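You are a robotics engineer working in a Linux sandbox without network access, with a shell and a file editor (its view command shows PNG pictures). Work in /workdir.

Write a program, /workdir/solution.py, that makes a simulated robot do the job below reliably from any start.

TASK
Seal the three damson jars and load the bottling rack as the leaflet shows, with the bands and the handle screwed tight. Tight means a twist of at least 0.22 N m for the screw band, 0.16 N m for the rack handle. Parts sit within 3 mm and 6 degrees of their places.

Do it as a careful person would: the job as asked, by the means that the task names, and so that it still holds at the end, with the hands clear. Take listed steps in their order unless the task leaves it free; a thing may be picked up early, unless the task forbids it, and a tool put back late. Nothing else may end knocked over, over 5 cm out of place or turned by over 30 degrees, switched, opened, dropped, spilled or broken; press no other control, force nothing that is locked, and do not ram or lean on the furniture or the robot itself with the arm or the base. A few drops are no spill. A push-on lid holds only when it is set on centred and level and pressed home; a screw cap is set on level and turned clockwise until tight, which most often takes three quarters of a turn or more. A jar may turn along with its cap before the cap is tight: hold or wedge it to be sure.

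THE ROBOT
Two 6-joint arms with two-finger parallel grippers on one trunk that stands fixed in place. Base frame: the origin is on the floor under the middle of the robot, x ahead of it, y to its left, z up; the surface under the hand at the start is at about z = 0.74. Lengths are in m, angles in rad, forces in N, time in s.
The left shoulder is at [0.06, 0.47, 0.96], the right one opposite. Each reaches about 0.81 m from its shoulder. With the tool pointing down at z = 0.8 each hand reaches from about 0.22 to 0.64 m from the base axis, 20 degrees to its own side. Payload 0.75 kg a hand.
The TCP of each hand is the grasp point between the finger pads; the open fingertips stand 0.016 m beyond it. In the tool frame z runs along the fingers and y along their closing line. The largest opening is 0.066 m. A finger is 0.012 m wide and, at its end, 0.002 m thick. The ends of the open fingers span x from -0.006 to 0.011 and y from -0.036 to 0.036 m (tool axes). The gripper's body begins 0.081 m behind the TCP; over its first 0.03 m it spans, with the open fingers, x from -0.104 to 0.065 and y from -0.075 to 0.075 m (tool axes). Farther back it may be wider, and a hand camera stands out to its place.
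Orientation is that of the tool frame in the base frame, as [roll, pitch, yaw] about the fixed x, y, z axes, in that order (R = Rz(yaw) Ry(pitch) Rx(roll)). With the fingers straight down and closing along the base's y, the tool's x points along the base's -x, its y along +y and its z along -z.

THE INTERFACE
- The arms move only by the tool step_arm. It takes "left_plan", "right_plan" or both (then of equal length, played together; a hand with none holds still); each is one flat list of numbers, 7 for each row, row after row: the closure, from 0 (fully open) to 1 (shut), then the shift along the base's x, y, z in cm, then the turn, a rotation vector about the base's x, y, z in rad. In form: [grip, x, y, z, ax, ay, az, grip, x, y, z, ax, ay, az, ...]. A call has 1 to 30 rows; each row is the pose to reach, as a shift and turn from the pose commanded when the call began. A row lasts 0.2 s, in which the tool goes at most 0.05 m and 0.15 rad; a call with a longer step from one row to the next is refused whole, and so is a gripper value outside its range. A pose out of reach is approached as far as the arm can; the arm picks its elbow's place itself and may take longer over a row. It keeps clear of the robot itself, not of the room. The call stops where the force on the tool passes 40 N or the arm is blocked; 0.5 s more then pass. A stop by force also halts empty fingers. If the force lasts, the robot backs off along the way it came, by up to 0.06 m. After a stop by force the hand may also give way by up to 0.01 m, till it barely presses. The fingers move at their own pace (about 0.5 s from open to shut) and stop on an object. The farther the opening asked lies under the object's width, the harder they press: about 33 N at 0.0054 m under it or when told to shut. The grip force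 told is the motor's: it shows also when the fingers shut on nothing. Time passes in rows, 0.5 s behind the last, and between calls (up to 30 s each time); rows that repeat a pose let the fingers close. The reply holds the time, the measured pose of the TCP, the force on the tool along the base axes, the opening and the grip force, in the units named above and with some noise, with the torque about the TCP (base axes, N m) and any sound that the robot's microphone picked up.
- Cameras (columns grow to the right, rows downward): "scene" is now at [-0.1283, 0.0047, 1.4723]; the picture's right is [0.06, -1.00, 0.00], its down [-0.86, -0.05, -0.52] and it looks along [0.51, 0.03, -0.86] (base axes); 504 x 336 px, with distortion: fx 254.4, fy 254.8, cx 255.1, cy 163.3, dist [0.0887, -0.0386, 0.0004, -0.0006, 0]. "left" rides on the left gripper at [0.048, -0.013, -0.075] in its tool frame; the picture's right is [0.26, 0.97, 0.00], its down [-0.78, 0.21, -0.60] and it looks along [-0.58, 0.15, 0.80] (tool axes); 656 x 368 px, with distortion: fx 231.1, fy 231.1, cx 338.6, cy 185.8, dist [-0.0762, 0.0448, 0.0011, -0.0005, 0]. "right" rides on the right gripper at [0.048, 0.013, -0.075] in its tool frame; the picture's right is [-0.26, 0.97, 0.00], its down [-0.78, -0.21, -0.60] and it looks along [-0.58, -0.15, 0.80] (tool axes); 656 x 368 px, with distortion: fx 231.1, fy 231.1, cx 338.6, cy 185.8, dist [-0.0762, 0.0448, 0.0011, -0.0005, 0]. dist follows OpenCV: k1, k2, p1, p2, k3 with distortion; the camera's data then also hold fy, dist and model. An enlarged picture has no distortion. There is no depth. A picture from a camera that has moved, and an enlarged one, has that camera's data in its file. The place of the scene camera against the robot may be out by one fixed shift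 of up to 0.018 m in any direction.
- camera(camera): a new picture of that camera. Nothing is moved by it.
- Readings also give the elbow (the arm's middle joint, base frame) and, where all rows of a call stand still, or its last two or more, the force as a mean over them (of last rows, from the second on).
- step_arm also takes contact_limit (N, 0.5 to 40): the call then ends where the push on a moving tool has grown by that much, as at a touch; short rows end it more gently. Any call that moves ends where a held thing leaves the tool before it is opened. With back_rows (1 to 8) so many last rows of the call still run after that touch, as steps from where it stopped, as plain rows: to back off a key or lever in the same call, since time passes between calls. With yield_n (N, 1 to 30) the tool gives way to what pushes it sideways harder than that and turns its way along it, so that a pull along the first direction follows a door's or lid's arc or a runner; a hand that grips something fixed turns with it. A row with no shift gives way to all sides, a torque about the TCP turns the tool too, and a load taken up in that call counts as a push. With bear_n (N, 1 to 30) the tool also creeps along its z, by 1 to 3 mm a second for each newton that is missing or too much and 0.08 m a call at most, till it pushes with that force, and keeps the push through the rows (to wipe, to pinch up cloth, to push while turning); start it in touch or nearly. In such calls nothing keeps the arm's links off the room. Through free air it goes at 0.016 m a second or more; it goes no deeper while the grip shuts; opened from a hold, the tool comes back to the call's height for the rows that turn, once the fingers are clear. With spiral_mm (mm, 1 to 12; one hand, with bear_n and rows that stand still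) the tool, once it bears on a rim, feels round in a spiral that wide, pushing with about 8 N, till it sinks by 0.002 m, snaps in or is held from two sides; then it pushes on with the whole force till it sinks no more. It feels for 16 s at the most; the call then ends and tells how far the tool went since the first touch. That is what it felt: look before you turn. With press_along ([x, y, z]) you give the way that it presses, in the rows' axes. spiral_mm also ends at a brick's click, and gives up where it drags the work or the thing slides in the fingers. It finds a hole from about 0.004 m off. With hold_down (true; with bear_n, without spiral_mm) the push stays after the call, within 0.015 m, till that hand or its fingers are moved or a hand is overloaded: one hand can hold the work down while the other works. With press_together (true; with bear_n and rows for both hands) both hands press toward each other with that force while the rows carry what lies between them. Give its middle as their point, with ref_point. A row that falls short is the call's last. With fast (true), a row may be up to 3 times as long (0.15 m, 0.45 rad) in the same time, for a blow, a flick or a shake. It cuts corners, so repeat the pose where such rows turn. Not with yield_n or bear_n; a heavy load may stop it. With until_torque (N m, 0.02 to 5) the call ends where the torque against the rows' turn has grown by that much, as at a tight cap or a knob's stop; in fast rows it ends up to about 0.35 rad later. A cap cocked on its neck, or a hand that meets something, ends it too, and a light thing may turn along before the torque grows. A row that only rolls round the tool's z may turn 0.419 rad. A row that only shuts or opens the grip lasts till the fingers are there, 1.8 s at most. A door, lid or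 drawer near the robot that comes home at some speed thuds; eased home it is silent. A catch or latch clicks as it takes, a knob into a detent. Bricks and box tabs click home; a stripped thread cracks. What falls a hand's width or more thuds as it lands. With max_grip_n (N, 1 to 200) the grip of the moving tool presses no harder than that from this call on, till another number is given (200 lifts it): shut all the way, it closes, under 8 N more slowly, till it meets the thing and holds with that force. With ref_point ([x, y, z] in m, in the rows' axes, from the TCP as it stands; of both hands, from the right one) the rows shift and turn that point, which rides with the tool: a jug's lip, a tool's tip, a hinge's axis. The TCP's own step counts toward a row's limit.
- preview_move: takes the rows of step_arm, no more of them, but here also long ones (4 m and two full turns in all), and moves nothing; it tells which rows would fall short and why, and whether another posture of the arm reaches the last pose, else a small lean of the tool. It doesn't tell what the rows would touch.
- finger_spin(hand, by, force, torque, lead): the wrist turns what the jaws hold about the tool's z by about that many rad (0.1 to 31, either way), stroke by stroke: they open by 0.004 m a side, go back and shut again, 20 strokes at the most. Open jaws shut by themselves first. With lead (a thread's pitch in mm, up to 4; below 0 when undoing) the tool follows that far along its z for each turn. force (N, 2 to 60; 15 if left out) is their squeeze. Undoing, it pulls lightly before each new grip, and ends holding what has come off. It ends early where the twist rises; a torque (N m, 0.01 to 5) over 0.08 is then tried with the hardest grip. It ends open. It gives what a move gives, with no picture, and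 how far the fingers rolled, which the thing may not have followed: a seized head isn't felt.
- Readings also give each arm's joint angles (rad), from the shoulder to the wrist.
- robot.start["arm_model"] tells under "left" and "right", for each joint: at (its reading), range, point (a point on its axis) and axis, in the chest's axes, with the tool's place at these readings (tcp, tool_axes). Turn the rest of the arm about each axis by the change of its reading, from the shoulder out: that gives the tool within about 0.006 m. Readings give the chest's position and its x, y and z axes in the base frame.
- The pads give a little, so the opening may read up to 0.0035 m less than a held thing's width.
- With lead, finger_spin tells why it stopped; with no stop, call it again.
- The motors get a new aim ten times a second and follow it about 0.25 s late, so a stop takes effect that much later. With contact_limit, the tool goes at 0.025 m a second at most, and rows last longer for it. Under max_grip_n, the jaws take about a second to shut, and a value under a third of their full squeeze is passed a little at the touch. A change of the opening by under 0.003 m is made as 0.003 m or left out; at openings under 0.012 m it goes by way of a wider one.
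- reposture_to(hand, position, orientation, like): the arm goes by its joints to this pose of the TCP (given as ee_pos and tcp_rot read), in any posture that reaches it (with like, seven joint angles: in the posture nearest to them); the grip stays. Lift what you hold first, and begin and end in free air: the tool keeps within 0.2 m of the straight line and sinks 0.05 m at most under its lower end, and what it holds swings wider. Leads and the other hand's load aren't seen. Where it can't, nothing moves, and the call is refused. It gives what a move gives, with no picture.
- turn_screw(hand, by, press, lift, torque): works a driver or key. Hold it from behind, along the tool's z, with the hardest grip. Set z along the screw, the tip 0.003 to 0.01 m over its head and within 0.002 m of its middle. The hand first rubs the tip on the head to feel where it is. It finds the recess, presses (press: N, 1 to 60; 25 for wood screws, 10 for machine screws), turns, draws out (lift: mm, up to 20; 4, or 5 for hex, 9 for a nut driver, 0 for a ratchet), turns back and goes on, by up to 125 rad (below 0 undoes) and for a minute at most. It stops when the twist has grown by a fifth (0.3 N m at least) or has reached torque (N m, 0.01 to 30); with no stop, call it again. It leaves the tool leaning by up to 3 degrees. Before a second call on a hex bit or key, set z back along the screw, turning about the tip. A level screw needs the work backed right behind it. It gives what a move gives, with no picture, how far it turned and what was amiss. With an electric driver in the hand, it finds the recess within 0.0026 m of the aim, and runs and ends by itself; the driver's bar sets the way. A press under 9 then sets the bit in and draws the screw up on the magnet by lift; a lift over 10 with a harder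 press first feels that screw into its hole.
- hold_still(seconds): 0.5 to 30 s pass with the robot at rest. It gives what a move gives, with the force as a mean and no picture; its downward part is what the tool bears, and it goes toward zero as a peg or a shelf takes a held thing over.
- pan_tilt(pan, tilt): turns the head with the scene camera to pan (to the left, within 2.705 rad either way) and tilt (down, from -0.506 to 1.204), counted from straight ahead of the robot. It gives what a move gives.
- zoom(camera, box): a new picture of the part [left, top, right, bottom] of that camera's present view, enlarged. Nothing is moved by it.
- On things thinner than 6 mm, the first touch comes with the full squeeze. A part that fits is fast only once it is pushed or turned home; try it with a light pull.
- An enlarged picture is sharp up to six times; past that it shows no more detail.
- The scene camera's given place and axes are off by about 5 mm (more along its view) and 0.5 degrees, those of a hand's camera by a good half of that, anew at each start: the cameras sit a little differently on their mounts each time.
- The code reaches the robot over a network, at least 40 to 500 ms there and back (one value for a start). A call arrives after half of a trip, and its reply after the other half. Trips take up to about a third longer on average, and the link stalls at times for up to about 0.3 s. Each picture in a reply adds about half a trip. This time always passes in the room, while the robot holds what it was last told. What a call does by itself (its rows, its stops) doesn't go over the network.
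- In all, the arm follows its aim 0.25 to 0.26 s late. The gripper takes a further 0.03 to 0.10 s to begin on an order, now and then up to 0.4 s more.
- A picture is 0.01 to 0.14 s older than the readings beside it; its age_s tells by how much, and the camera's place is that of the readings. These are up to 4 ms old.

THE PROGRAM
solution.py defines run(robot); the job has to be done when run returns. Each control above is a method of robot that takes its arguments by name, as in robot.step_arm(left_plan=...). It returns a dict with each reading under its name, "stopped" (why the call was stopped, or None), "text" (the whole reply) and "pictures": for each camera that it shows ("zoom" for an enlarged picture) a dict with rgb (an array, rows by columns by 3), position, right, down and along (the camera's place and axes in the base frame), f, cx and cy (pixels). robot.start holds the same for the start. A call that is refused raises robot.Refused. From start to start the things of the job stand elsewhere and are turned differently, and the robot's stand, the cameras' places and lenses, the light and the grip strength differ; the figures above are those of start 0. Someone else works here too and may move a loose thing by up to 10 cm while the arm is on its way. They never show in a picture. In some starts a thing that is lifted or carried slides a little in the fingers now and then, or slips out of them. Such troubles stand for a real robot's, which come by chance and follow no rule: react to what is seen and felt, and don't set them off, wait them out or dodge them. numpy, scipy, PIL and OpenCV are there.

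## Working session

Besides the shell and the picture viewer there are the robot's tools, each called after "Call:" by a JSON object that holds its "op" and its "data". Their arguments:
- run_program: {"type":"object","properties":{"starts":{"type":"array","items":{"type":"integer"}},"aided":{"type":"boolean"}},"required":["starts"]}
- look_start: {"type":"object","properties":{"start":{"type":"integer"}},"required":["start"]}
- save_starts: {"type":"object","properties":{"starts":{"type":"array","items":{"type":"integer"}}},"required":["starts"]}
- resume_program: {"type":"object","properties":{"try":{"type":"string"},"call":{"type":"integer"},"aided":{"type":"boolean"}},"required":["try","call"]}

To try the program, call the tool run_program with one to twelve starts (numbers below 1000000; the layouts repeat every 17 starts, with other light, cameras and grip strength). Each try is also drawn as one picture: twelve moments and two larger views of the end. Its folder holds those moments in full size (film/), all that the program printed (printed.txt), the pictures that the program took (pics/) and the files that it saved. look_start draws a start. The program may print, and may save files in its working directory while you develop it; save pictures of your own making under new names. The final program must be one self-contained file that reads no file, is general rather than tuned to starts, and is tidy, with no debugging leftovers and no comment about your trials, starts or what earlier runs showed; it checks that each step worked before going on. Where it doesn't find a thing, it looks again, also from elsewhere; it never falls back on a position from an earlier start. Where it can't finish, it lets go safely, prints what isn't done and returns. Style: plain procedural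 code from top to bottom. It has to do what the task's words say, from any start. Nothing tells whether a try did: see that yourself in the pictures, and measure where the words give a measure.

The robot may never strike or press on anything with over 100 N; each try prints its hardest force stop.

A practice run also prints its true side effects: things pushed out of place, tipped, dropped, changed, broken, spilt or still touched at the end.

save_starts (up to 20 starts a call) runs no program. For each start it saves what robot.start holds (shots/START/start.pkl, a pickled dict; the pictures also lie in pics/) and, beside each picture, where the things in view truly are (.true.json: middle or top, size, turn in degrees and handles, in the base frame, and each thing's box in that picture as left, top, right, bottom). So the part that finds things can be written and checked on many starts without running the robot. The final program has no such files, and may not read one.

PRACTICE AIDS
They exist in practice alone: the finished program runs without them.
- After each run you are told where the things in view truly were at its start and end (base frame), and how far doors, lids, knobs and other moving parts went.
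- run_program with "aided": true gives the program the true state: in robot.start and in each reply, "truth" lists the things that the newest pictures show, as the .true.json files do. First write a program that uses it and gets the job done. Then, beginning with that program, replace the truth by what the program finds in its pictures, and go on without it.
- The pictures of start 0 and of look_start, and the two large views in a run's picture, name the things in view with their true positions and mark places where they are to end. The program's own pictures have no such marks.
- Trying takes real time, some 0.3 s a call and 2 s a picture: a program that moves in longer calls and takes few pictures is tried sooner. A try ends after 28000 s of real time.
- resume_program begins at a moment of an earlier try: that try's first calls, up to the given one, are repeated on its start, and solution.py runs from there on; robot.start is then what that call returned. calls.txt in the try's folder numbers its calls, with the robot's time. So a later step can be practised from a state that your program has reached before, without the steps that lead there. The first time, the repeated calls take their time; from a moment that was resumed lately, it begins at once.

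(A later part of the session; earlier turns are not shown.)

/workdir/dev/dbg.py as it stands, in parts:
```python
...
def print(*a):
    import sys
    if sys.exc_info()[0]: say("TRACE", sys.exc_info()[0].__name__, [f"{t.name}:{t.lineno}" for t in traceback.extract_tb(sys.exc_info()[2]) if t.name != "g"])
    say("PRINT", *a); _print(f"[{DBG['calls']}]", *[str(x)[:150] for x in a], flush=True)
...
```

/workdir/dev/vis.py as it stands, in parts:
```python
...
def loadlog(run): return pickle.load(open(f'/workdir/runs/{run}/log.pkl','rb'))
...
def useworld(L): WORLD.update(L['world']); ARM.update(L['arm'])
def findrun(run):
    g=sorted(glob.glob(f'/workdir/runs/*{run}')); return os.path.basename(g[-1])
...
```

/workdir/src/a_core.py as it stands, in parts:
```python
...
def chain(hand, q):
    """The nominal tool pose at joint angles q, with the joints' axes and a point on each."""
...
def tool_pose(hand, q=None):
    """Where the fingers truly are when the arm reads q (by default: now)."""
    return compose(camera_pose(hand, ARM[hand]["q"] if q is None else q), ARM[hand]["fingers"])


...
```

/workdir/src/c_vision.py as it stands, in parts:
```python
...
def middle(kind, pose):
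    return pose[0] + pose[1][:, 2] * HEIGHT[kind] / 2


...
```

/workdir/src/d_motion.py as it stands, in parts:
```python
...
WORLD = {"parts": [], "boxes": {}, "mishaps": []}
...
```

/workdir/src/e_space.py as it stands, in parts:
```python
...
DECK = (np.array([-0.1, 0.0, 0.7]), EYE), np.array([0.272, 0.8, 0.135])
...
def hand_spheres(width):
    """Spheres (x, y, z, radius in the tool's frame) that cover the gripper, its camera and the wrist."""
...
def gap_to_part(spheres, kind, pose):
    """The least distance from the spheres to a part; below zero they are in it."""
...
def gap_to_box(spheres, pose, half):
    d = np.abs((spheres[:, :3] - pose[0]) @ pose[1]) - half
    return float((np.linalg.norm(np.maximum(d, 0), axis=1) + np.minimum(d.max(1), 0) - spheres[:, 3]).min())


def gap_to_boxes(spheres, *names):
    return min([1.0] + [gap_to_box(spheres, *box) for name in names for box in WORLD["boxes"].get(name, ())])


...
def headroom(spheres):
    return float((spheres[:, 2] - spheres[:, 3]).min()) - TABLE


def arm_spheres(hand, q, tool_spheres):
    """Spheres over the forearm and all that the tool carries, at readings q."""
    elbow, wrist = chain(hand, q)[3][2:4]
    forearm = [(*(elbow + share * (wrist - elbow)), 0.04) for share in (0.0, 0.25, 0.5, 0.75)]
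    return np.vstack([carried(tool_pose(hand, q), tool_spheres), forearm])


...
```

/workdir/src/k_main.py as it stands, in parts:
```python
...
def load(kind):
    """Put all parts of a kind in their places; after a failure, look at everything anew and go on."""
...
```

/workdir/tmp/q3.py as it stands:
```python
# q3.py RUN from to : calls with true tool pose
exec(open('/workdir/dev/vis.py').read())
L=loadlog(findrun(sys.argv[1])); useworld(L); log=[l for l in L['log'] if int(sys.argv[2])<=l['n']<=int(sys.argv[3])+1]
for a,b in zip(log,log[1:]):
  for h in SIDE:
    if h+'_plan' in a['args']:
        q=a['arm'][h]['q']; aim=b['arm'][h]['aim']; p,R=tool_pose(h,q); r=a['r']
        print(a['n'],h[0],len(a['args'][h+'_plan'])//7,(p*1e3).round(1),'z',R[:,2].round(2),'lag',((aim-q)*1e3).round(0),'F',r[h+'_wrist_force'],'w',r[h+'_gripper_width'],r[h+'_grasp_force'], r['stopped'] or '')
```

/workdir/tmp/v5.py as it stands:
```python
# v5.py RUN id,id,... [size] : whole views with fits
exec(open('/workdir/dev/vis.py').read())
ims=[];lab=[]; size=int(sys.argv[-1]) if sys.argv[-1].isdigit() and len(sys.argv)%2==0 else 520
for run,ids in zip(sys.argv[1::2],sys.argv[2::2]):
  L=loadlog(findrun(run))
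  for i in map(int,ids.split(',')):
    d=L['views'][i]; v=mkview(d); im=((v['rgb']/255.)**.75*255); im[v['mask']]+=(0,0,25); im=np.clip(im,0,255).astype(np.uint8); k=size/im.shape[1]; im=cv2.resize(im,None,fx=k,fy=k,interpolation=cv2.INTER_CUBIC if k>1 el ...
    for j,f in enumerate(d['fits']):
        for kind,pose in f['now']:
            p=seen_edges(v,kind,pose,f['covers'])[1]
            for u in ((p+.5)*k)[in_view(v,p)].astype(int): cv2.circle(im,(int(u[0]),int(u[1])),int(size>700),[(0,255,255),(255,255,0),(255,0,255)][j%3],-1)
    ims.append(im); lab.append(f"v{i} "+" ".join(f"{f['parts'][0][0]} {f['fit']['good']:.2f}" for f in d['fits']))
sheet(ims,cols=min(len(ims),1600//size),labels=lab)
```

View /workdir/tmp/a.png

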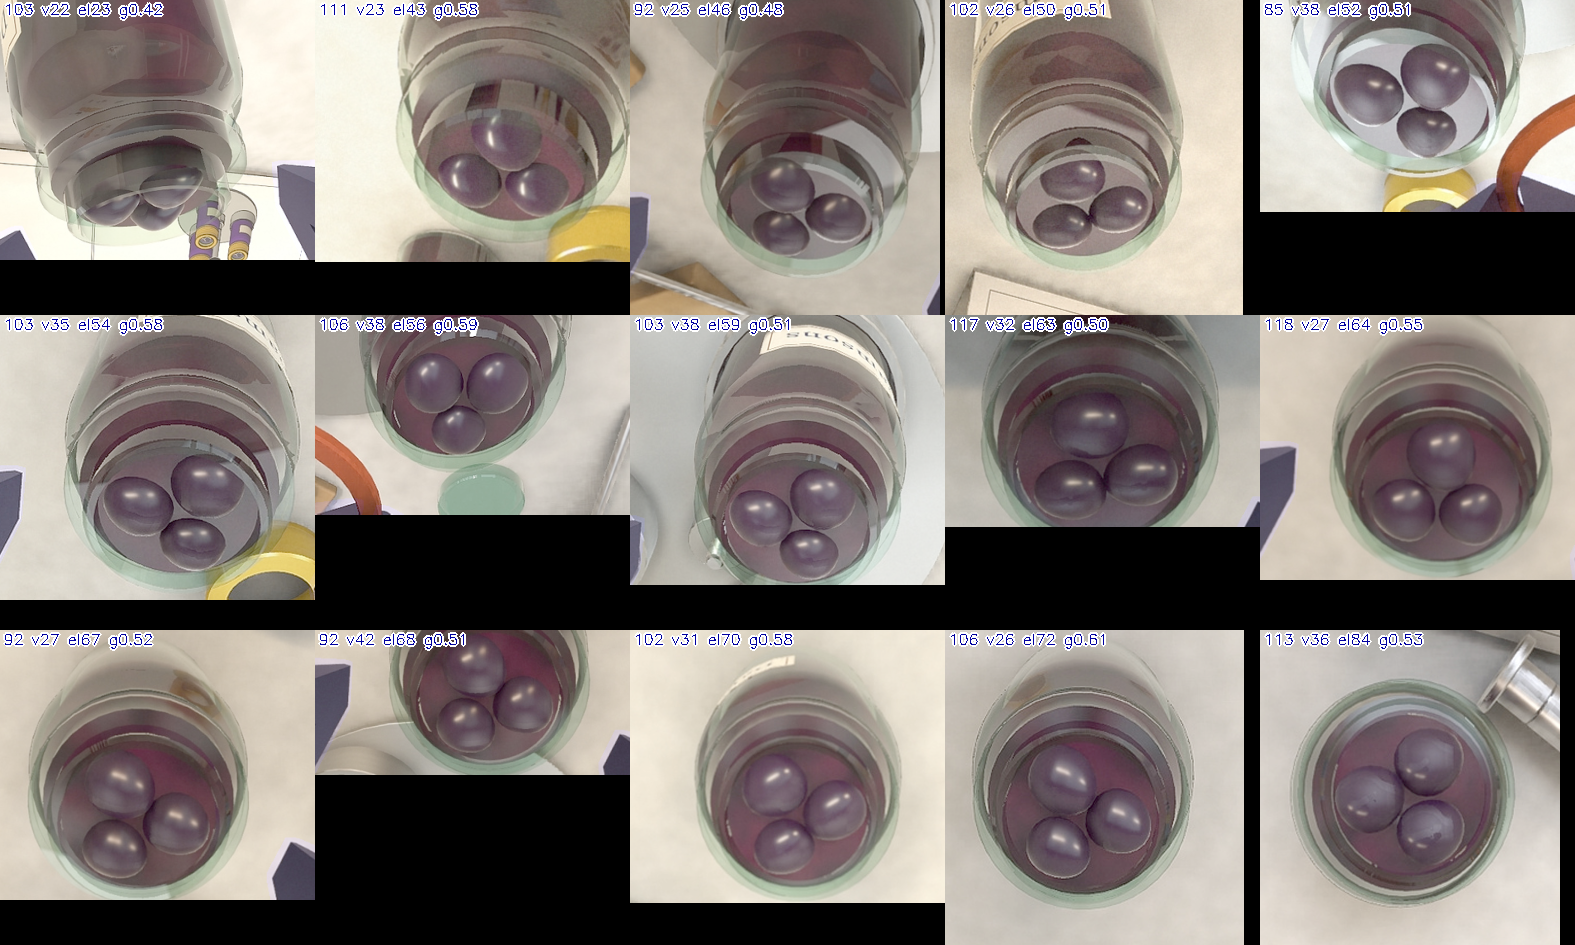

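```bash
cd /workdir && f(){ awk -v a=$2 -v b=$3 '{n=substr($1,2)+0; if(n>=a&&n<=b) print}' runs/035_start$1/debug.txt | grep -vE "snap|TRACE|cand " | cut -c1-170; echo; }; f 103 103 108; f 103 430 438; f 111 323 329; f 111 646 655; f 113 1536 1546; python3 tmp/q3.py 035_start113 1538 1546; f 117 338 348;  python3 tmp/q3.py 035_start117 343 348; f 106 244 249
```

```text
[105] gripped jar [621, -42, 784] tilt 2 err [4.0, 3.1, -2.5] t1 width 0.0505 force 26.6 off [-0.8  0.1  0.6] moved [0.8 0.6 1.4]
[108]   fit v23 jar good 0.41 n 409 motion [-0.9 -0.7  0.5 21.7 16.8  0. ] at [505.8 -18.2 897.8]
[108]   fit v23 rack good 0.00 n 0 motion [-11.9  10.7   1.2   0.    0.    0. ] at [430.   -6.3 758.2]
[108] PRINT Trying again: the rack is not where it was.

[430]   fit v80 lid good 0.90 n 199 motion [-0.5  1.4  0.8 -1.1  2.5 -0. ] at [ 325.9 -362.   745.3]
[432]   fit v81 lid good 0.94 n 297 motion [ 0.3 -0.  -0.1  7.5  2.5 -0.1] at [ 326.2 -362.   745.2]
[435] gripped lid [326, -362, 745] tilt 1 err [2.2, -1.0, 0.2] t0 width 0.051 force 26.9 off [ 0.1 -0.6  0.7] moved [ 0.1 -0.3  0.1]
[438]   fit v82 lid good 0.95 n 159 motion [ 0.3  0.3  0.5 -6.4 -6.4 -0.7] at [489.6  20.6 878.7]
[438]   fit v82 ring good 0.42 n 508 motion [ 0.4  0.2 -0.5 -2.2  0.   0.4] at [509.3 -21.8 830. ]
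[438] PRINT Trying again: the ring is not where it was.

[323]   fit v61 ring good 0.80 n 280 motion [-0.6  0.4  1.9  9.2  3.6 -0.7] at [418.4  73.1 831.1]
[323]   fit v61 ring good 0.81 n 280 motion [ -0.2  -0.   -0.3   9.5 -32.9  -0.7] at [418.4  73.1 831.1]
[323] SITS True ring [-0.6  0.4  1.9] tilt 0.6 ring:[416, 77, 829] y138 t0 jar:[416, 77, 790] y-56 t0
[323] PLAN lid [301, -366, 744] tilt 0 err [-2.1, -0.1, -0.6] t0 right lean 35 w 0.052 -> 2
[327]   fit v62 lid good 0.87 n 224 motion [-4.2  0.8 -0.2  7.3  6.6 -0. ] at [ 296.5 -365.   744.2]
[329]   fit v63 lid good 0.00 n 320 motion [0. 0. 0. 0. 0. 0.] at [ 296.5 -365.   744.2]
[329] PRINT Trying again: the lid is not where it was.

[646]   fit v105 lid good 0.88 n 185 motion [-0.  -0.2 -0.2 23.6  3.9 -1.2] at [ 370.5 -260.1  743.3]
[648]   fit v106 lid good 0.64 n 243 motion [-1.   0.4 -3.4  4.9 -8.7 -4.4] at [ 369.5 -259.7  740.1]
[655] PRINT Trying again: the fingers do not get round the lid.

[1538]   fit v245 handle good 0.75 n 330 motion [  0.2  -1.1  -2.7 -22.7   8.8  -3.9] at [621.1  91.2 753.7]
[1540]   fit v246 handle good 0.91 n 339 motion [  0.6  -0.3   0.8   3.1  -2.1 -13.6] at [621.7  90.9 754.5]
[1546] PRINT Trying again: the fingers do not get round the handle.

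1539 l 5 [597.7  53.5 786.6] z [ 0.28 -0.52 -0.81] lag [ -1. -40.  20.  18. -17. -17.] F [-0.8, 0.9, 0.2] w 0.0499 0.2 
1541 l 8 [599.5  46.5 770.4] z [ 0.28 -0.53 -0.8 ] lag [ -4. -31.   5.  15.  -7. -17.] F [-5.8, 3.3, 1.9] w 0.0499 0.1 
1542 l 4 [600.5  46.4 770.3] z [ 0.29 -0.52 -0.8 ] lag [ -2. -33.  14.  16. -15. -25.] F [-8.0, 4.7, 2.2] w 0.0499 0.0 
1543 l 4 [601.4  46.3 771.1] z [ 0.3  -0.51 -0.8 ] lag [ -2. -35.  25.  23. -22. -25.] F [-9.3, 7.3, 0.5] w 0.0499 0.1 
1544 l 4 [601.8  47.  770.5] z [ 0.3  -0.51 -0.8 ] lag [ -0. -31.  12.  12.  -7. -20.] F [0.8, 0.6, 3.6] w 0.0496 0.1 
1545 l 4 [600.3  48.1 770.3] z [ 0.31 -0.51 -0.81] lag [  0. -25.   3.  12.  -8. -12.] F [-6.2, 3.7, 1.5] w 0.0496 0.0 
1546 l 4 [601.2  47.1 772.4] z [ 0.31 -0.51 -0.8 ] lag [  0. -28.  14.  14. -14. -14.] F [-9.1, 6.9, 0.8] w 0.0499 0.1 
[346]   settled 1.0 [ 0.1 -0.4 -0.9]
[346]   over [0.4 0.5 9.6]
[347]   over [-0.8 -1.5  2.2]
[348] STOPPED step_arm stopped in row 5 (right hand): the force on the tool passed its limit at 40 N (the readings are from after the stop); the commanded pose is now the
[348] PRINT Trying again: the right arm was stopped: stopped in row 5 (right hand): the force on the tool passed its limit at 40 N (the readings are from after the stop);

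343 r 4 [279.2  78.4 864.3] z [ 0.06  0.2  -0.98] lag [  0. -29.  -3.   2.  -3.  -3.] F [-2.8, -4.9, -0.9] w 0.0508 23.4 
344 r 4 [278.8  78.9 864.6] z [ 0.06  0.2  -0.98] lag [  0. -29.  -3.  -1.  -2.   5.] F [0.3, 0.8, -0.5] w 0.0508 22.2 
345 r 4 [279.1  78.4 863.8] z [ 0.06  0.2  -0.98] lag [  1. -30.  -3.   1.  -4.   3.] F [-0.5, -1.8, -0.6] w 0.0508 23.0 
346 r 4 [278.6  77.3 861.9] z [ 0.05  0.2  -0.98] lag [  0. -29.  -8.   0.  -2.   2.] F [1.8, 4.2, 0.3] w 0.0508 23.4 
347 r 6 [277.6  75.5 854.5] z [ 0.05  0.18 -0.98] lag [  0. -27.  -7.  -1.  -6.  -0.] F [0.0, -2.6, -0.6] w 0.0508 22.7 
348 r 5 [278.9  77.9 851.2] z [ 0.06  0.2  -0.98] lag [  0. -29.  -5.  -0.  -4.  -0.] F [-0.4, -1.3, 0.4] w 0.051 23.2 stopped in row 5 (right hand): the force on the tool passed its limit at 40 N (the readings are from after the stop); the commanded pose is now the measured one
[244]   fit v49 ring good 0.88 n 297 motion [ 2.2 -2.3 -0.5  9.3 -0.9 -0.4] at [284.6  67.1 830.4]
[244] SITS True ring [ 2.3 -2.3 -0.5] tilt 0.5 ring:[275, 69, 829] y-136 t0 jar:[276, 68, 790] y22 t0
[244] PLAN handle [334, -166, 765] tilt 97 err [1.2, 1.7, 0.6] t97 left lean 65 w 0.034 -> (array([310. , 285.5, 754.1]), array([0., 1., 0.]))
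[248]   fit v50 handle good 0.88 n 205 motion [ -2.8  -0.5  -1.3 -15.1 -10.5   2.5] at [ 331.7 -166.   763.3]
[249] REPLY left hand out of reach, approached as far as the arm can row 3 (row 3: the arm would meet the robot's body; short by 0.016 m and 0.0 rad)
[249] PRINT Trying again: the left arm was stopped: out of reach.
```

```bash
cd /workdir && f(){ awk -v a=$2 -v b=$3 '{n=substr($1,2)+0; if(n>=a&&n<=b) print}' runs/035_start$1/debug.txt | grep -vE "snap|TRACE|cand " | cut -c1-150; echo; }; f 117 428 500;  f 117 720 807
```

```text
[428]   fit v78 lid good 0.91 n 236 motion [ 0.5  0.3  1.   3.5 -5.  -0.7] at [336.6 172.9 836.8]
[428] SITS True lid [0.6 0.3 1. ] tilt 0.4 lid:[333, 168, 836] y63 t0 jar:[332, 168, 790] y-93 t0
[428] PLAN band [559, 228, 751] tilt 0 err [-0.5, 1.9, 0.3] t0 left lean 12 w 0.06 -> 2
[431]   fit v79 band good 0.70 n 261 motion [ 0.2  0.6 -2.1  3.4 20.9 -0. ] at [559.2 228.4 749.2]
[433]   fit v80 band good 0.76 n 363 motion [-0.5 -0.   0.8 -0.7  2.6  0. ] at [558.7 228.4 749.9]
[437] gripped band [559, 228, 750] tilt 1 err [-0.8, 1.5, -2.1] t0 width 0.0576 force 22.7 off [ 0.  -0.1  0.3] moved [-0.2  0.2  0. ]
[440]   fit v81 band good 0.70 n 249 motion [ 0.1  0.5  0.5 -9.  -4.8 -1.6] at [371.7  13.6 870.8]
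[440]   fit v81 band good 0.69 n 249 motion [ 0.1  0.1 -0.4 -9.2 -4.7 -0.6] at [371.7  13.6 870.8]
[440]   fit v81 jar good 0.41 n 286 motion [-8.2 -1.3 -0.9 -2.5  0.9 -2.1] at [384.4  72.3 789.2]
[443]   settled 0.8 [ 0.2 -0.  -0.5]
[443]   over [ 0.9 -0.9 21.5]
[444]   over [ 0.5 -0.3 17. ]
[445]   over [ 1.1 -0.5 16.9]
[448]   fit v82 band good 0.73 n 248 motion [-0.   0.  -0.   2.8  2.  -0.9] at [363.4  12.1 870.2]
[448]   fit v82 band good 0.73 n 248 motion [-0.   0.   0.   2.6  2.1 -0.4] at [363.4  12.1 870.2]
[448]   fit v82 jar good 0.43 n 338 motion [ 12.1   2.8  -1.8  -0.3   8.  -11.7] at [396.5  75.1 787.4]
[451]   settled 0.6 [0.1 0.1 0.2]
[451]   over [ 0.9 -0.7 22.2]
[452]   over [ 0.3 -0.4 18.9]
[453]   over [ 0.4 -0.6 18.8]
[456]   fit v83 band good 0.70 n 249 motion [-0.1  0.   0.   4.6 -0.1 -0.5] at [378.1  14.5 870.4]
[456]   fit v83 band good 0.70 n 249 motion [-0.1  0.   0.   4.5 -0.  -0.2] at [378.1  14.5 870.4]
[456]   fit v83 jar good 0.44 n 309 motion [ 0.2  0.2 -0.1  1.3  0.  -0. ] at [396.7  75.3 787.2]
[458]   settled 0.8 [-0.4  0.3 -0.9]
[458]   over [ 1.7 -0.5 21.1]
[459]   over [ 1.5 -1.1 19.2]
[460]   over [ 2.2 -1.8 19. ]
[463]   fit v84 band good 0.71 n 247 motion [ 0.  -0.   0.  12.7 10.7 -0.7] at [378.1  15.2 868.5]
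[463]   fit v84 band good 0.71 n 247 motion [-0.4 -0.   0.5 12.7 10.8 -0.3] at [378.1  15.2 868.5]
[463]   fit v84 jar good 0.44 n 314 motion [-0.2 -0.1  0.1 -0.1  0.6 -3.3] at [396.5  75.1 787.3]
[467]   settled 0.6 [-0.  -0.2 -0.4]
[467]   over [ 0.7  0.3 21.6]
[468]   over [ 0.9  0.3 19. ]
[469]   over [ 1.1 -0.2 18.9]
[472]   fit v85 band good 0.69 n 248 motion [-0.   0.   0.1 11.4  8.  -1.1] at [378.1  13.5 869.5]
[472]   fit v85 band good 0.69 n 248 motion [-0.5  0.   0.6 11.4  8.1 -0.5] at [378.1  13.5 869.5]
[472]   fit v85 jar good 0.43 n 310 motion [-1.3 -0.7  1.2  2.   3.1  1.3] at [395.3  74.5 788.5]
[474]   settled 0.9 [ 0.3 -0.2  0.6]
[474]   over [-0.3 -1.1 22.6]
[475]   over [-0.7 -0.8 18.2]
[476]   over [-0.7 -1.  18. ]
[479]   fit v86 band good 0.71 n 247 motion [ 0.  -0.   0.  11.5 11.3 -1.8] at [377.   15.6 871.5]
[479]   fit v86 band good 0.71 n 247 motion [-0.4 -0.   0.5 11.3 11.4 -0.8] at [377.   15.6 871.5]
[479]   fit v86 jar good 0.46 n 307 motion [ -1.6  -0.3   1.4   1.3  -3.  -14.8] at [393.7  74.2 789.9]
[485]   settled 1.1 [0.2 0.2 1. ]
[485]   over [ 0.9 -2.  23. ]
[486]   over [-0.1 -0.9 16.7]
[487]   over [-0.  -1.2 16.5]
[488]   over [ 0.5 -2.  16.2]
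[491]   fit v87 band good 0.71 n 250 motion [-0.   0.   0.1  8.2  8.6 -2.2] at [374.3  14.2 871.3]
[491]   fit v87 band good 0.71 n 250 motion [-0.4  0.   0.5  7.9  8.7 -0.8] at [374.3  14.2 871.3]
[491]   fit v87 jar good 0.42 n 316 motion [ 2.4  0.1 -1.5  1.2  1.2 17.6] at [396.1  74.3 788.4]
[500]   settled 0.8 [-0.2 -0.1  0.1]
[500]   over [ 2.9 -0.9 22.1]

[720]   twist -0.06 roll lag 5 z 843.0 w 0.0579 band:[383, 67, 834] y-105 t3 jar:[384, 69, 793] y103 t3  
[723] TIGHT True
[723] PLAN band [402, 390, 751] tilt 0 err [0.3, -0.2, 0.3] t0 left lean 0 w 0.06 -> 1
[726]   fit v111 band good 0.77 n 237 motion [-2.2  0.9 -1.5 -2.6 15.9 -0. ] at [399.6 390.6 749.8]
[728]   fit v112 band good 0.77 n 355 motion [-0.8  0.4  0.6  2.3  2.5 -0.1] at [398.9 391.  750.4]
[732] gripped band [399, 391, 750] tilt 1 err [-2.7, 0.1, -1.6] t0 width 0.0585 force 23.2 off [ 0.9 -0.1  0.2] moved [-0.2  0.4  0.2]
[735]   fit v113 band good 0.75 n 310 motion [ 0.5  0.3  0.3 -4.   0.8  0.3] at [260.   98.9 874.5]
[735]   fit v113 band good 0.76 n 310 motion [ 0.  -0.1 -0.1 -4.1  0.7  0.1] at [260.   98.9 874.5]
[735]   fit v113 jar good 0.47 n 148 motion [-2.4  1.4 -0.2  1.2 -5.5 -6. ] at [275.6  76.1 794.3]
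[740]   settled 0.8 [0.2 0.1 0.7]
[740]   over [ 0.8 -0.9 22.7]
[741]   over [ 0.8  0.9 13.2]
[742]   over [ 1.6 -2.  -0.3]
[746]   fit v114 band good 0.48 n 288 motion [ -2.8   3.1   3.  -70.6 -25.4  -5.5] at [273.7  80.4 843.3]
[746]   fit v114 band good 0.83 n 247 motion [  0.3  -0.   -0.4  -2.  -35.4  10.6] at [275.1  79.1 842. ]
[746] SITS False band [ 1.1 -1.6  2.5] tilt 21.5 band:[269, 76, 843] y49 t20 jar:[272, 73, 790] y157 t0
[746] PRINT Trying again: the band does not sit right.
[747] SURVEY
[764]   fit v115 rack good 0.83 n 320 motion [ -3.5   1.1  -0.2   1.    1.2 -19.7] at [332.3 109.3 758. ]
[764]   fit v115 handle good 0.73 n 134 motion [ 2.8  1.1 -0.1 -4.4  0.1  6.3] at [279.3 407.  757.8]
[764]   fit v115 band good 0.62 n 94 motion [-0.8  0.5 -0.1  8.4  6.2  0. ] at [274.3  79.6 841.9]
[764]   fit v115 band good 0.50 n 80 motion [ 4.2  0.1 -0.1 -7.9  7.7 -0. ] at [513.9 379.7 750. ]
[764]   fit v115 thermometer good 0.74 n 112 motion [ -0.4  -2.   -0.  -22.8  -3.6  -0.1] at [ 261.3 -169.6  787.3]
[764] surveyed, missing {}
[764] PLAN band [510, 380, 750] tilt 2 err [-2.9, 2.8, -0.9] t0 left lean -12 w 0.06 -> 0
[767]   fit v116 band good 0.75 n 181 motion [ 0.9 -2.5 -1.5 23.3 -3.8 -0.4] at [510.6 377.1 748.7]
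[769]   fit v117 band good 0.78 n 302 motion [ 0.   0.3  1.1 18.6  0.2 -0.3] at [510.6 377.4 749.7]
[777] PRINT Trying again: the fingers do not get round the band.
[778] SURVEY
[795]   fit v118 rack good 0.78 n 345 motion [ -3.6   1.1  -0.1   0.9   1.1 -19.8] at [332.2 109.3 758. ]
[795]   fit v118 handle good 0.70 n 134 motion [ 2.8  1.1 -0.1 -4.3  0.1  6.3] at [279.3 407.  757.8]
[795]   fit v118 band good 0.47 n 80 motion [  5.4   1.   -0.1 -14.9  20.9   0.7] at [516.  378.4 749.7]
[795]   fit v118 thermometer good 0.73 n 112 motion [ -0.3  -2.   -0.  -23.2  -3.   -0.1] at [ 261.3 -169.7  787.3]
[795]   fit v118 band good 0.63 n 19 motion [ 0.6  0.2  0.  -3.2 -1.3 -0. ] at [333.5  90.4 751.5]
[795] surveyed, missing {}
[795] PLAN band [511, 377, 750] tilt 1 err [-2.9, 0.6, -1.3] t0 left lean 24 w 0.06 -> 1
[798]   fit v119 band good 0.72 n 278 motion [ -0.5   2.3  -0.4 -36.9  -0.9   0.5] at [510.2 379.8 749.3]
[800]   fit v120 band good 0.65 n 377 motion [-0.4 -0.5  1.4 -5.6  3.2 -0. ] at [509.7 379.2 750.7]
[804] gripped band [510, 379, 751] tilt 2 err [-2.8, 1.4, -1.3] t0 width 0.0583 force 23.3 off [ 0.1  1.2 -0.5] moved [ 0.7 -0.1  0. ]
[807]   fit v121 band good 0.44 n 254 motion [ 0.6  0.1  1.2 15.1 -7.9 -1.8] at [279.   74.1 878.7]
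[807]   fit v121 band good 0.46 n 254 motion [-0.3  0.   0.1  6.4 -1.2 -1.1] at [279.   74.  878.5]
[807] PRINT Trying again: the band is not in the fingers as it was.
```

```bash
cd /workdir && python3 tmp/v5.py 035_start117 81,113,114,117,121 035_start103 23,82 035_start111 63,106 035_start113 246 035_start106 50,103 400
```

```text
(no output)
```

View /workdir/tmp/a.png

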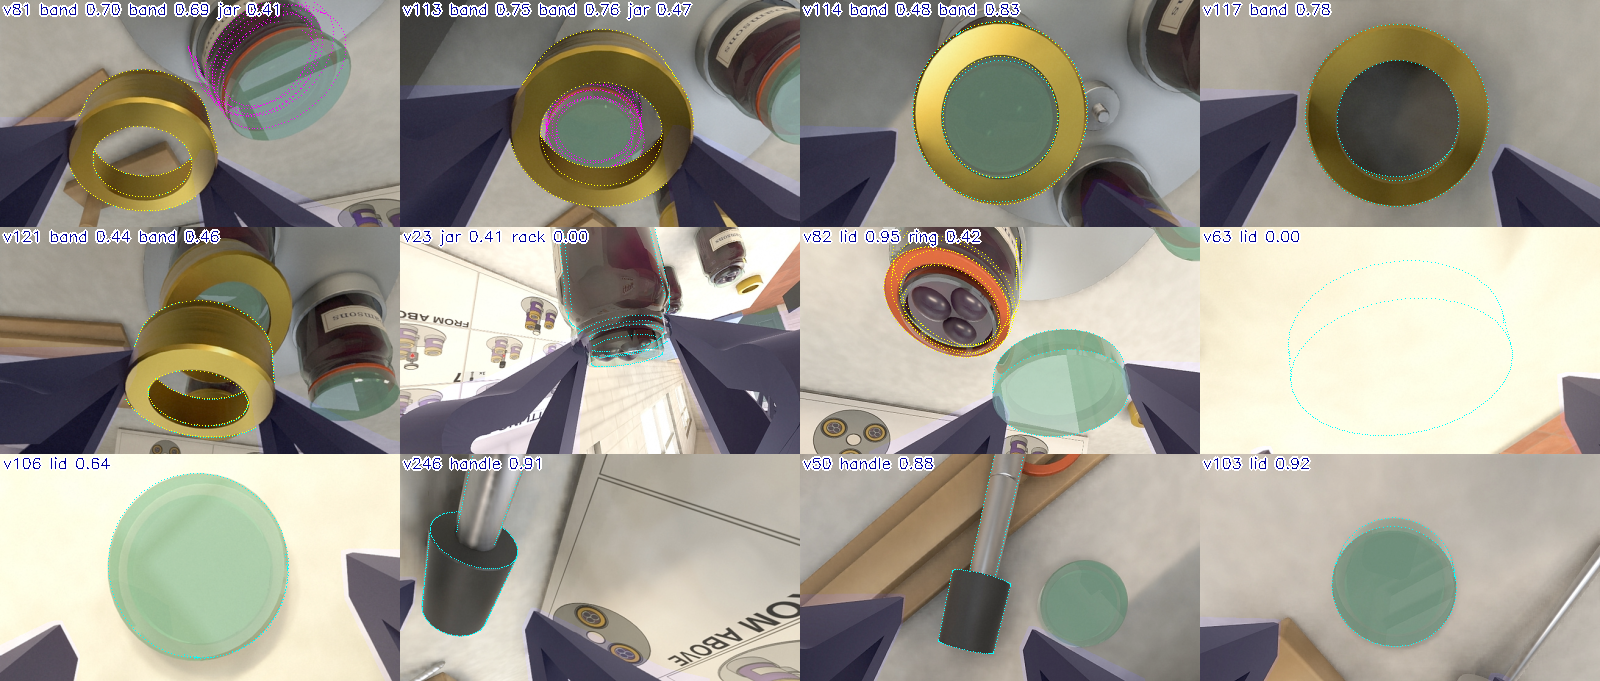

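```bash
cd /workdir && awk '{n=substr($1,2)+0; if(n>=1530&&n<=1700) print}' runs/035_start113/debug.txt | grep -E "PLAN|gripped|PRINT|handle good" | cut -c1-170; python3 - <<'EOF'
exec(open('/workdir/dev/vis.py').read())
L=loadlog(findrun('035_start113')); useworld(L)
arm,world,_=pickle.load(open(sorted(glob.glob('runs/035_start113/snap_15[23]*.pkl'))[-1],'rb')); WORLD.update(world)
for l in L['log']:
    if l['n'] in (1541,1546):
        q=l['arm']['left']['q']; print(q); S=arm_spheres('left',q,hand_spheres(0.05))
        for p in WORLD['parts']:
            g=gap_to_part(S,p['kind'],p['pose'])
            if g<0.02: print(p['kind'],g*1e3, middle(p['kind'],p['pose'])*1e3, p['pose'][1][:,2])
        for n in WORLD['boxes']: print(n,gap_to_boxes(S,n)*1e3)
        print(headroom(S)*1e3, tool_pose('left',q))
print([t for t in L['views'][246]['truth'] if t['name'] in('leaflet','rack handle')], WORLD['boxes']['leaflet'][0])
L=loadlog(findrun('035_start106')); useworld(L)
for l in L['log']:
    if l['n'] in (247,249):
        q=l['arm']['left']['q']; S=arm_spheres('left',q,hand_spheres(0.05)); print(q, gap_to_box(S,*DECK), tool_pose('left',q), chain('left',q)[3][2:4])
EOF
```

```text
[1534] PLAN handle [621, 92, 756] tilt 88 err [0.4, -1.4, 0.4] t88 left lean 110 w 0.034 -> (array([490. , 365.5, 754.1]), array([0., 1., 0.]))
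[1538]   fit v245 handle good 0.75 n 330 motion [  0.2  -1.1  -2.7 -22.7   8.8  -3.9] at [621.1  91.2 753.7]
[1540]   fit v246 handle good 0.91 n 339 motion [  0.6  -0.3   0.8   3.1  -2.1 -13.6] at [621.7  90.9 754.5]
[1546] PRINT Trying again: the fingers do not get round the handle.
[1565]   fit v247 handle good 0.85 n 79 motion [ 0.9  2.1 -0.  10.6 -3.9 10. ] at [622.6  93.  754.4]
[1565] PLAN handle [622, 91, 754] tilt 87 err [1.2, -2.8, -1.5] t88 left lean -110 w 0.034 -> (array([490. , 365.5, 754.1]), array([0., 1., 0.]))
[1568]   fit v248 handle good 0.65 n 170 motion [ -1.6   0.8   1.5  31.9 -12.   20.4] at [620.1  91.8 755.9]
[1570]   fit v249 handle good 0.59 n 195 motion [-0.2 -0.   0.3 -1.7  0.8  1.5] at [619.9  91.7 756.3]
[1578] PRINT Trying again: the fingers do not get round the handle.
[1597]   fit v250 handle good 0.87 n 75 motion [ 1.5  1.6 -0.1 -4.   1.6  1.3] at [621.5  93.3 756.2]
[1597] PLAN handle [620, 92, 756] tilt 89 err [-0.6, -2.0, 0.3] t88 left lean 90 w 0.034 -> (array([490. , 365.5, 754.1]), array([0., 1., 0.]))
[1600]   fit v251 handle good 0.85 n 317 motion [  2.5   0.5  -0.1 -14.5   6.  -19.4] at [622.5  92.2 756.2]
[1602]   fit v252 handle good 0.93 n 342 motion [ -1.3   0.8  -0.5 -11.1   4.4  11.9] at [621.1  93.  755.7]
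[1610] PRINT Trying again: the fingers do not get round the handle.
[1629]   fit v253 handle good 0.90 n 79 motion [-0.4  0.3 -0.1 10.6 -4.1  2.3] at [620.8  93.3 755.6]
[1629] PLAN handle [621, 93, 756] tilt 87 err [1.6, -0.7, -0.3] t88 left lean -90 w 0.034 -> (array([490. , 365.5, 754.1]), array([0., 1., 0.]))
[1632]   fit v254 handle good 0.72 n 181 motion [-0.6 -0.5 -1.4  7.7 -2.3 10.9] at [620.6  92.5 754.3]
[1634]   fit v255 handle good 0.69 n 226 motion [-0.9  0.1  1.7 14.  -4.7  0.2] at [619.7  92.6 756. ]
[1640] PRINT Trying again: the fingers do not get round the handle.
[1659]   fit v256 handle good 0.73 n 66 motion [11.1 -2.7 -0.   6.2 -2.4 -0.9] at [630.8  89.9 756. ]
[1663] PLAN handle [627, 90, 756] tilt 88 err [0.5, -0.4, 0.2] t88 left lean 110 w 0.015 -> (array([490. , 365.5, 754.1]), array([0., 1., 0.]))
[1666]   fit v259 handle good 0.74 n 351 motion [  0.3  -2.5  -2.7 -22.5   7.4  -2. ] at [627.3  87.8 753.5]
[1668]   fit v260 handle good 0.74 n 325 motion [-0.3  0.8  1.1  2.7 -1.7 -2.6] at [627.   88.6 754.6]
[1671] gripped handle [627, 89, 755] tilt 87 err [2.5, -3.1, -1.4] t88 width 0.015 force 30.5 off [-0.9 -0.5  0.3] moved [0.  0.4 0.5]
[1675]   fit v261 handle good 0.97 n 183 motion [  0.4  -4.7   3.5 -58.7   0.   -0.1] at [488.  432.1 807.7]
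[1681]   fit v262 handle good 0.79 n 352 motion [ 1.6  7.7 -2.7 -9.4 -0.3 13. ] at [490.3 441.7 753.8]
[1681] PLAN handle [490, 442, 754] tilt 89 err [-0.2, 0.9, -2.2] t88 left lean 55 w 0.034 -> (array([310., 320., 740.]), array([0., 0., 1.]))
[1684]   fit v263 handle good 0.86 n 213 motion [ 0.6 -2.4  0.9  1.6  0.1 -4.3] at [490.8 439.2 754.7]
[1686]   fit v264 handle good 0.84 n 256 motion [-0.4 -0.4  0.3 -7.8 -0.  -2.5] at [490.4 438.8 755. ]
[1691] gripped handle [490, 439, 755] tilt 89 err [-0.1, -0.9, -1.0] t88 width 0.0326 force 30.3 off [ 0.3 -1.3  0.4] moved [-0.8 -0.3  0.2]
[1695]   fit v265 handle good 0.74 n 153 motion [  1.6  -1.   -2.1 -23.7 -28.1  -0.1] at [308.2 319.  859.7]
[1695]   fit v265 handle good 0.52 n 163 motion [  0.3  -0.1  -0.2   1.1 -10.4   2.8] at [304.8 314.2 868.1]
[ 0.6   1.14  0.78  0.42  0.66 -1.66]
handle 4.663679620688202 [620.92  92.33 756.36] [-0.37 -0.93  0.03]
ring rest 130.94086362306552
peg block 130.5172073811936
leaflet 36.97516204699391
2.193414228739421 (array([0.6 , 0.05, 0.77]), array([[ 0.51,  0.82,  0.28],
       [ 0.79, -0.31, -0.53],
       [-0.35,  0.48, -0.8 ]]))
[ 0.61  1.12  0.8   0.38  0.62 -1.58]
handle 1.9894154485102442 [620.92  92.33 756.36] [-0.37 -0.93  0.03]
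ring rest 129.6248078147063
peg block 133.27809706310666
leaflet 35.918391183975125
4.029335651488775 (array([0.6 , 0.05, 0.77]), array([[ 0.47,  0.83,  0.31],
       [ 0.82, -0.27, -0.51],
       [-0.34,  0.49, -0.8 ]]))
[{'name': 'rack handle', 'centre': [0.628, 0.092, 0.756], 'size': [0.034, 0.034, 0.135], 'yaw': 152.0, 'tilt': 88, 'foot_top_z': [0.733, 0.778]}, {'name': 'leaflet', 'centre': [0.764, 0.07, 0.873], 'size': [0.42, 0.193, 0.265], 'yaw': -89.0, 'tilt': 0, 'foot_top_z': [0.74, 1.005]}] ((array([0.73, 0.07, 0.87]), array([[ 0.88, -0.02,  0.47],
       [ 0.02,  1.  ,  0.01],
       [-0.47,  0.  ,  0.88]])), array([0.01, 0.21, 0.15]))
[ 1.33  0.85  1.16 -0.62  0.78 -2.45] 0.016875952969481064 (array([ 0.29, -0.11,  0.82]), array([[ 0.43, -0.78,  0.45],
       [-0.74, -0.59, -0.32],
       [ 0.52, -0.2 , -0.83]])) [[ 0.12  0.21  1.11]
 [ 0.19 -0.05  0.99]]
[ 1.32  0.9   1.12 -0.64  0.75 -2.44] 0.009380661007035954 (array([ 0.29, -0.12,  0.81]), array([[ 0.42, -0.78,  0.46],
       [-0.74, -0.59, -0.33],
       [ 0.53, -0.2 , -0.82]])) [[ 0.13  0.21  1.1 ]
 [ 0.19 -0.06  0.97]]
```

```bash
cd /workdir && python3 tmp/q3.py 035_start117 768 777; awk '{n=substr($1,2)+0; if(n>=372&&n<=660) print}' runs/035_start102/debug.txt | grep -E "STROKE|RAN|TIGHT|twist" | cut -c1-130 | awk '/twist/{c++; if(c%3) next} {print}' | head -70; ls runs/035_start102/film | head -20
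```

```text
768 l 5 [510.3 371.2 782.3] z [-0.    0.21 -0.98] lag [ -5. -20.  -9.   5.   3.  -3.] F [-3.8, 1.9, -0.1] w 0.066 0.1 
770 l 4 [508.9 372.6 778.2] z [-0.01  0.23 -0.97] lag [ -3. -25. -14.   4.   6.  -1.] F [-3.8, 1.7, -2.4] w 0.066 0.0 
771 l 4 [512.3 371.4 782.9] z [ 0.01  0.22 -0.98] lag [ -2. -18.  -5.  -2.   5.   2.] F [-0.2, -0.5, -0.8] w 0.066 0.0 
772 l 8 [513.1 371.8 779. ] z [ 0.01  0.23 -0.97] lag [ -6.  13.  -8.   2. -14.   1.] F [-12.2, 0.8, 17.1] w 0.066 0.0 
773 l 4 [513.1 371.7 778.7] z [ 0.01  0.22 -0.97] lag [ -6.  14.  -3.  -0. -22.   6.] F [-12.6, 1.7, 22.9] w 0.066 0.2 
774 l 4 [513.2 371.8 778.6] z [ 0.01  0.22 -0.97] lag [ -6.  16.  -3.  -0. -23.   8.] F [-14.5, 2.5, 24.2] w 0.066 0.5 
775 l 4 [513.3 371.8 778.6] z [ 0.01  0.22 -0.97] lag [ -6.  19.  -5.   1. -23.   9.] F [-10.5, 1.1, 25.0] w 0.066 0.1 
776 l 4 [513.3 371.6 778.6] z [ 0.01  0.23 -0.97] lag [ -6.  21.  -5.   0. -24.   4.] F [-13.4, 1.0, 26.8] w 0.066 0.3 
777 l 4 [513.4 371.6 778.6] z [ 0.01  0.23 -0.97] lag [ -7.  23.  -5.   2. -26.   8.] F [-10.0, -0.2, 27.9] w 0.066 0.3 
[372] STROKE left 0 330
[390]   twist 0.02 roll lag -3 z 846.6 w 0.0582 band:[447, 36, 836] y81 t0 jar:[447, 36, 790] y-41 t0  
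[393]   twist 0.01 roll lag 1 z 846.0 w 0.0582 band:[445, 36, 836] y-9 t0 jar:[445, 36, 790] y-84 t0  
[396]   twist 0.01 roll lag -2 z 845.3 w 0.0582 band:[445, 37, 835] y-99 t0 jar:[445, 37, 790] y-95 t0  
[401] RAN 330 False
[401] STROKE left 0 330
[411]   twist 0.08 roll lag -4 z 844.9 w 0.0579 band:[447, 37, 834] y171 t0 jar:[447, 38, 790] y-136 t0  
[414]   twist 0.04 roll lag -1 z 844.8 w 0.0579 band:[445, 36, 834] y81 t0 jar:[445, 37, 790] y156 t0  
[417]   twist -0.01 roll lag -7 z 844.7 w 0.0579 band:[445, 38, 834] y-9 t1 jar:[445, 37, 791] y112 t1  
[420]   twist -0.05 roll lag -3 z 843.6 w 0.0579 band:[446, 38, 833] y-99 t0 jar:[446, 38, 790] y89 t0  
[423] RAN 300 False
[423] STROKE left 0 330
[438]   twist 0.02 roll lag -1 z 846.0 w 0.0579 band:[433, 35, 836] y-102 t10 jar:[440, 36, 794] y93 t10  rack:[381, 33, 757] y-87
[441]   twist 0.03 roll lag -2 z 845.8 w 0.0579 band:[432, 36, 836] y-109 t11 jar:[440, 36, 795] y92 t11  rack:[381, 33, 757] y-87
[444]   twist 0.04 roll lag 2 z 846.0 w 0.0579 band:[431, 36, 836] y-116 t11 jar:[440, 36, 795] y92 t11  rack:[381, 33, 757] y-87 
[447]   twist 0.05 roll lag -2 z 846.1 w 0.0579 band:[430, 34, 836] y-122 t13 jar:[439, 35, 795] y91 t13  rack:[381, 33, 757] y-87
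[450]   twist 0.02 roll lag 0 z 845.5 w 0.0579 band:[429, 34, 836] y-129 t13 jar:[439, 35, 795] y92 t13  rack:[380, 33, 757] y-87 
[453]   twist -0.02 roll lag -2 z 845.5 w 0.0579 band:[428, 35, 836] y-137 t14 jar:[438, 36, 796] y93 t14  rack:[380, 33, 757] y-8
[456]   twist 0.03 roll lag -1 z 845.4 w 0.0579 band:[428, 35, 836] y-143 t14 jar:[438, 36, 796] y93 t14  rack:[380, 33, 757] y-87
[460] TIGHT False
[460] STROKE left 0 330
[475]   twist 0.03 roll lag 1 z 843.4 w 0.0582 band:[445, 37, 832] y157 t0 jar:[445, 37, 790] y69 t0  
[478]   twist -0.01 roll lag -3 z 844.3 w 0.0582 band:[444, 38, 833] y68 t2 jar:[445, 37, 792] y15 t2  
[481] RAN 150 False
[481] STROKE left 0 330
[496]   twist 0.15 roll lag -8 z 842.1 w 0.0586 band:[433, 36, 835] y65 t10 jar:[440, 36, 794] y15 t10  rack:[380, 33, 757] y-87 t
[499]   twist 0.12 roll lag -5 z 841.9 w 0.0586 band:[432, 36, 835] y59 t11 jar:[440, 36, 794] y10 t11  rack:[380, 33, 757] y-87 t
[502]   twist 0.04 roll lag -4 z 842.2 w 0.0586 band:[431, 36, 835] y52 t12 jar:[439, 36, 795] y3 t12  rack:[380, 33, 757] y-87 t0
[505]   twist 0.18 roll lag -15 z 842.0 w 0.0586 band:[430, 36, 835] y47 t12 jar:[439, 36, 795] y-2 t12  rack:[380, 33, 757] y-87 
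[508]   twist 0.10 roll lag -8 z 841.2 w 0.0582 band:[430, 36, 835] y45 t12 jar:[439, 36, 795] y-3 t12  rack:[380, 33, 757] y-87 t
[511]   twist 0.35 roll lag -27 z 840.7 w 0.0579 band:[430, 35, 835] y43 t12 jar:[439, 36, 795] y-4 t12  rack:[380, 33, 757] y-87 
[514]   twist 0.39 roll lag -28 z 840.5 w 0.0579 band:[431, 35, 835] y41 t12 jar:[439, 36, 795] y-5 t12  rack:[380, 33, 757] y-87 
[518] TIGHT False
[518] STROKE left 0 330
[532]   twist 0.01 roll lag 7 z 842.1 w 0.0579 band:[445, 37, 832] y-21 t0 jar:[445, 37, 791] y-66 t0  
[535]   twist 0.08 roll lag -6 z 842.3 w 0.0579 band:[443, 37, 832] y-110 t1 jar:[444, 37, 791] y-155 t1  
[538] RAN 150 False
[538] STROKE left 0 330
[564] STROKE left 0 330
[580]   twist -0.04 roll lag -0 z 841.8 w 0.0586 band:[444, 37, 831] y161 t0 jar:[444, 37, 790] y115 t0  
[583]   twist 0.03 roll lag -4 z 842.2 w 0.0582 band:[443, 39, 832] y70 t2 jar:[444, 38, 791] y25 t2  
[586]   twist 0.01 roll lag -6 z 842.5 w 0.0582 band:[445, 39, 832] y-20 t1 jar:[444, 38, 791] y-66 t1  
[591] RAN 330 False
[591] STROKE left 0 330
[606]   twist 0.04 roll lag -2 z 841.9 w 0.0586 band:[446, 37, 831] y-110 t0 jar:[446, 37, 790] y-156 t0  
[609]   twist 0.06 roll lag -5 z 842.3 w 0.0586 band:[444, 37, 831] y160 t0 jar:[444, 37, 790] y115 t0  
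[612]   twist 0.14 roll lag -10 z 842.4 w 0.0586 band:[443, 39, 832] y70 t2 jar:[444, 38, 791] y25 t2  
[615] RAN 210 True
[615] STROKE left 0 330
[631]   twist 0.08 roll lag -8 z 847.6 w 0.0586 band:[432, 38, 835] y67 t11 jar:[439, 37, 795] y22 t11  rack:[380, 33, 757] y-87 t
[634]   twist 0.18 roll lag -13 z 846.6 w 0.0586 band:[432, 38, 835] y63 t10 jar:[439, 37, 794] y18 t10  rack:[379, 33, 757] y-87 
[637]   twist 0.12 roll lag -7 z 846.2 w 0.0579 band:[432, 36, 835] y60 t10 jar:[439, 36, 794] y15 t10  rack:[379, 33, 757] y-87 t
[640]   twist 0.03 roll lag -1 z 846.0 w 0.0579 band:[431, 36, 835] y55 t11 jar:[439, 36, 795] y10 t11  rack:[379, 33, 757] y-87 t
[643]   twist 0.02 roll lag -4 z 846.0 w 0.0579 band:[430, 36, 835] y48 t12 jar:[438, 36, 795] y3 t12  rack:[379, 33, 757] y-87 t0
[646]   twist 0.36 roll lag -26 z 846.0 w 0.0579 band:[429, 36, 835] y43 t13 jar:[438, 36, 795] y-2 t13  rack:[379, 33, 757] y-87 
[649]   twist 0.57 roll lag -44 z 845.6 w 0.0579 band:[429, 35, 835] y40 t12 jar:[438, 36, 795] y-5 t12  rack:[379, 33, 757] y-87 
[653] TIGHT True
00_0s.png
01_63s.png
02_127s.png
03_262s.png
04_410s.png
05_656s.png
06_949s.png
07_1137s.png
08_1404s.png
09_1825s.png
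10_2250s.png
11_2626s.png
```

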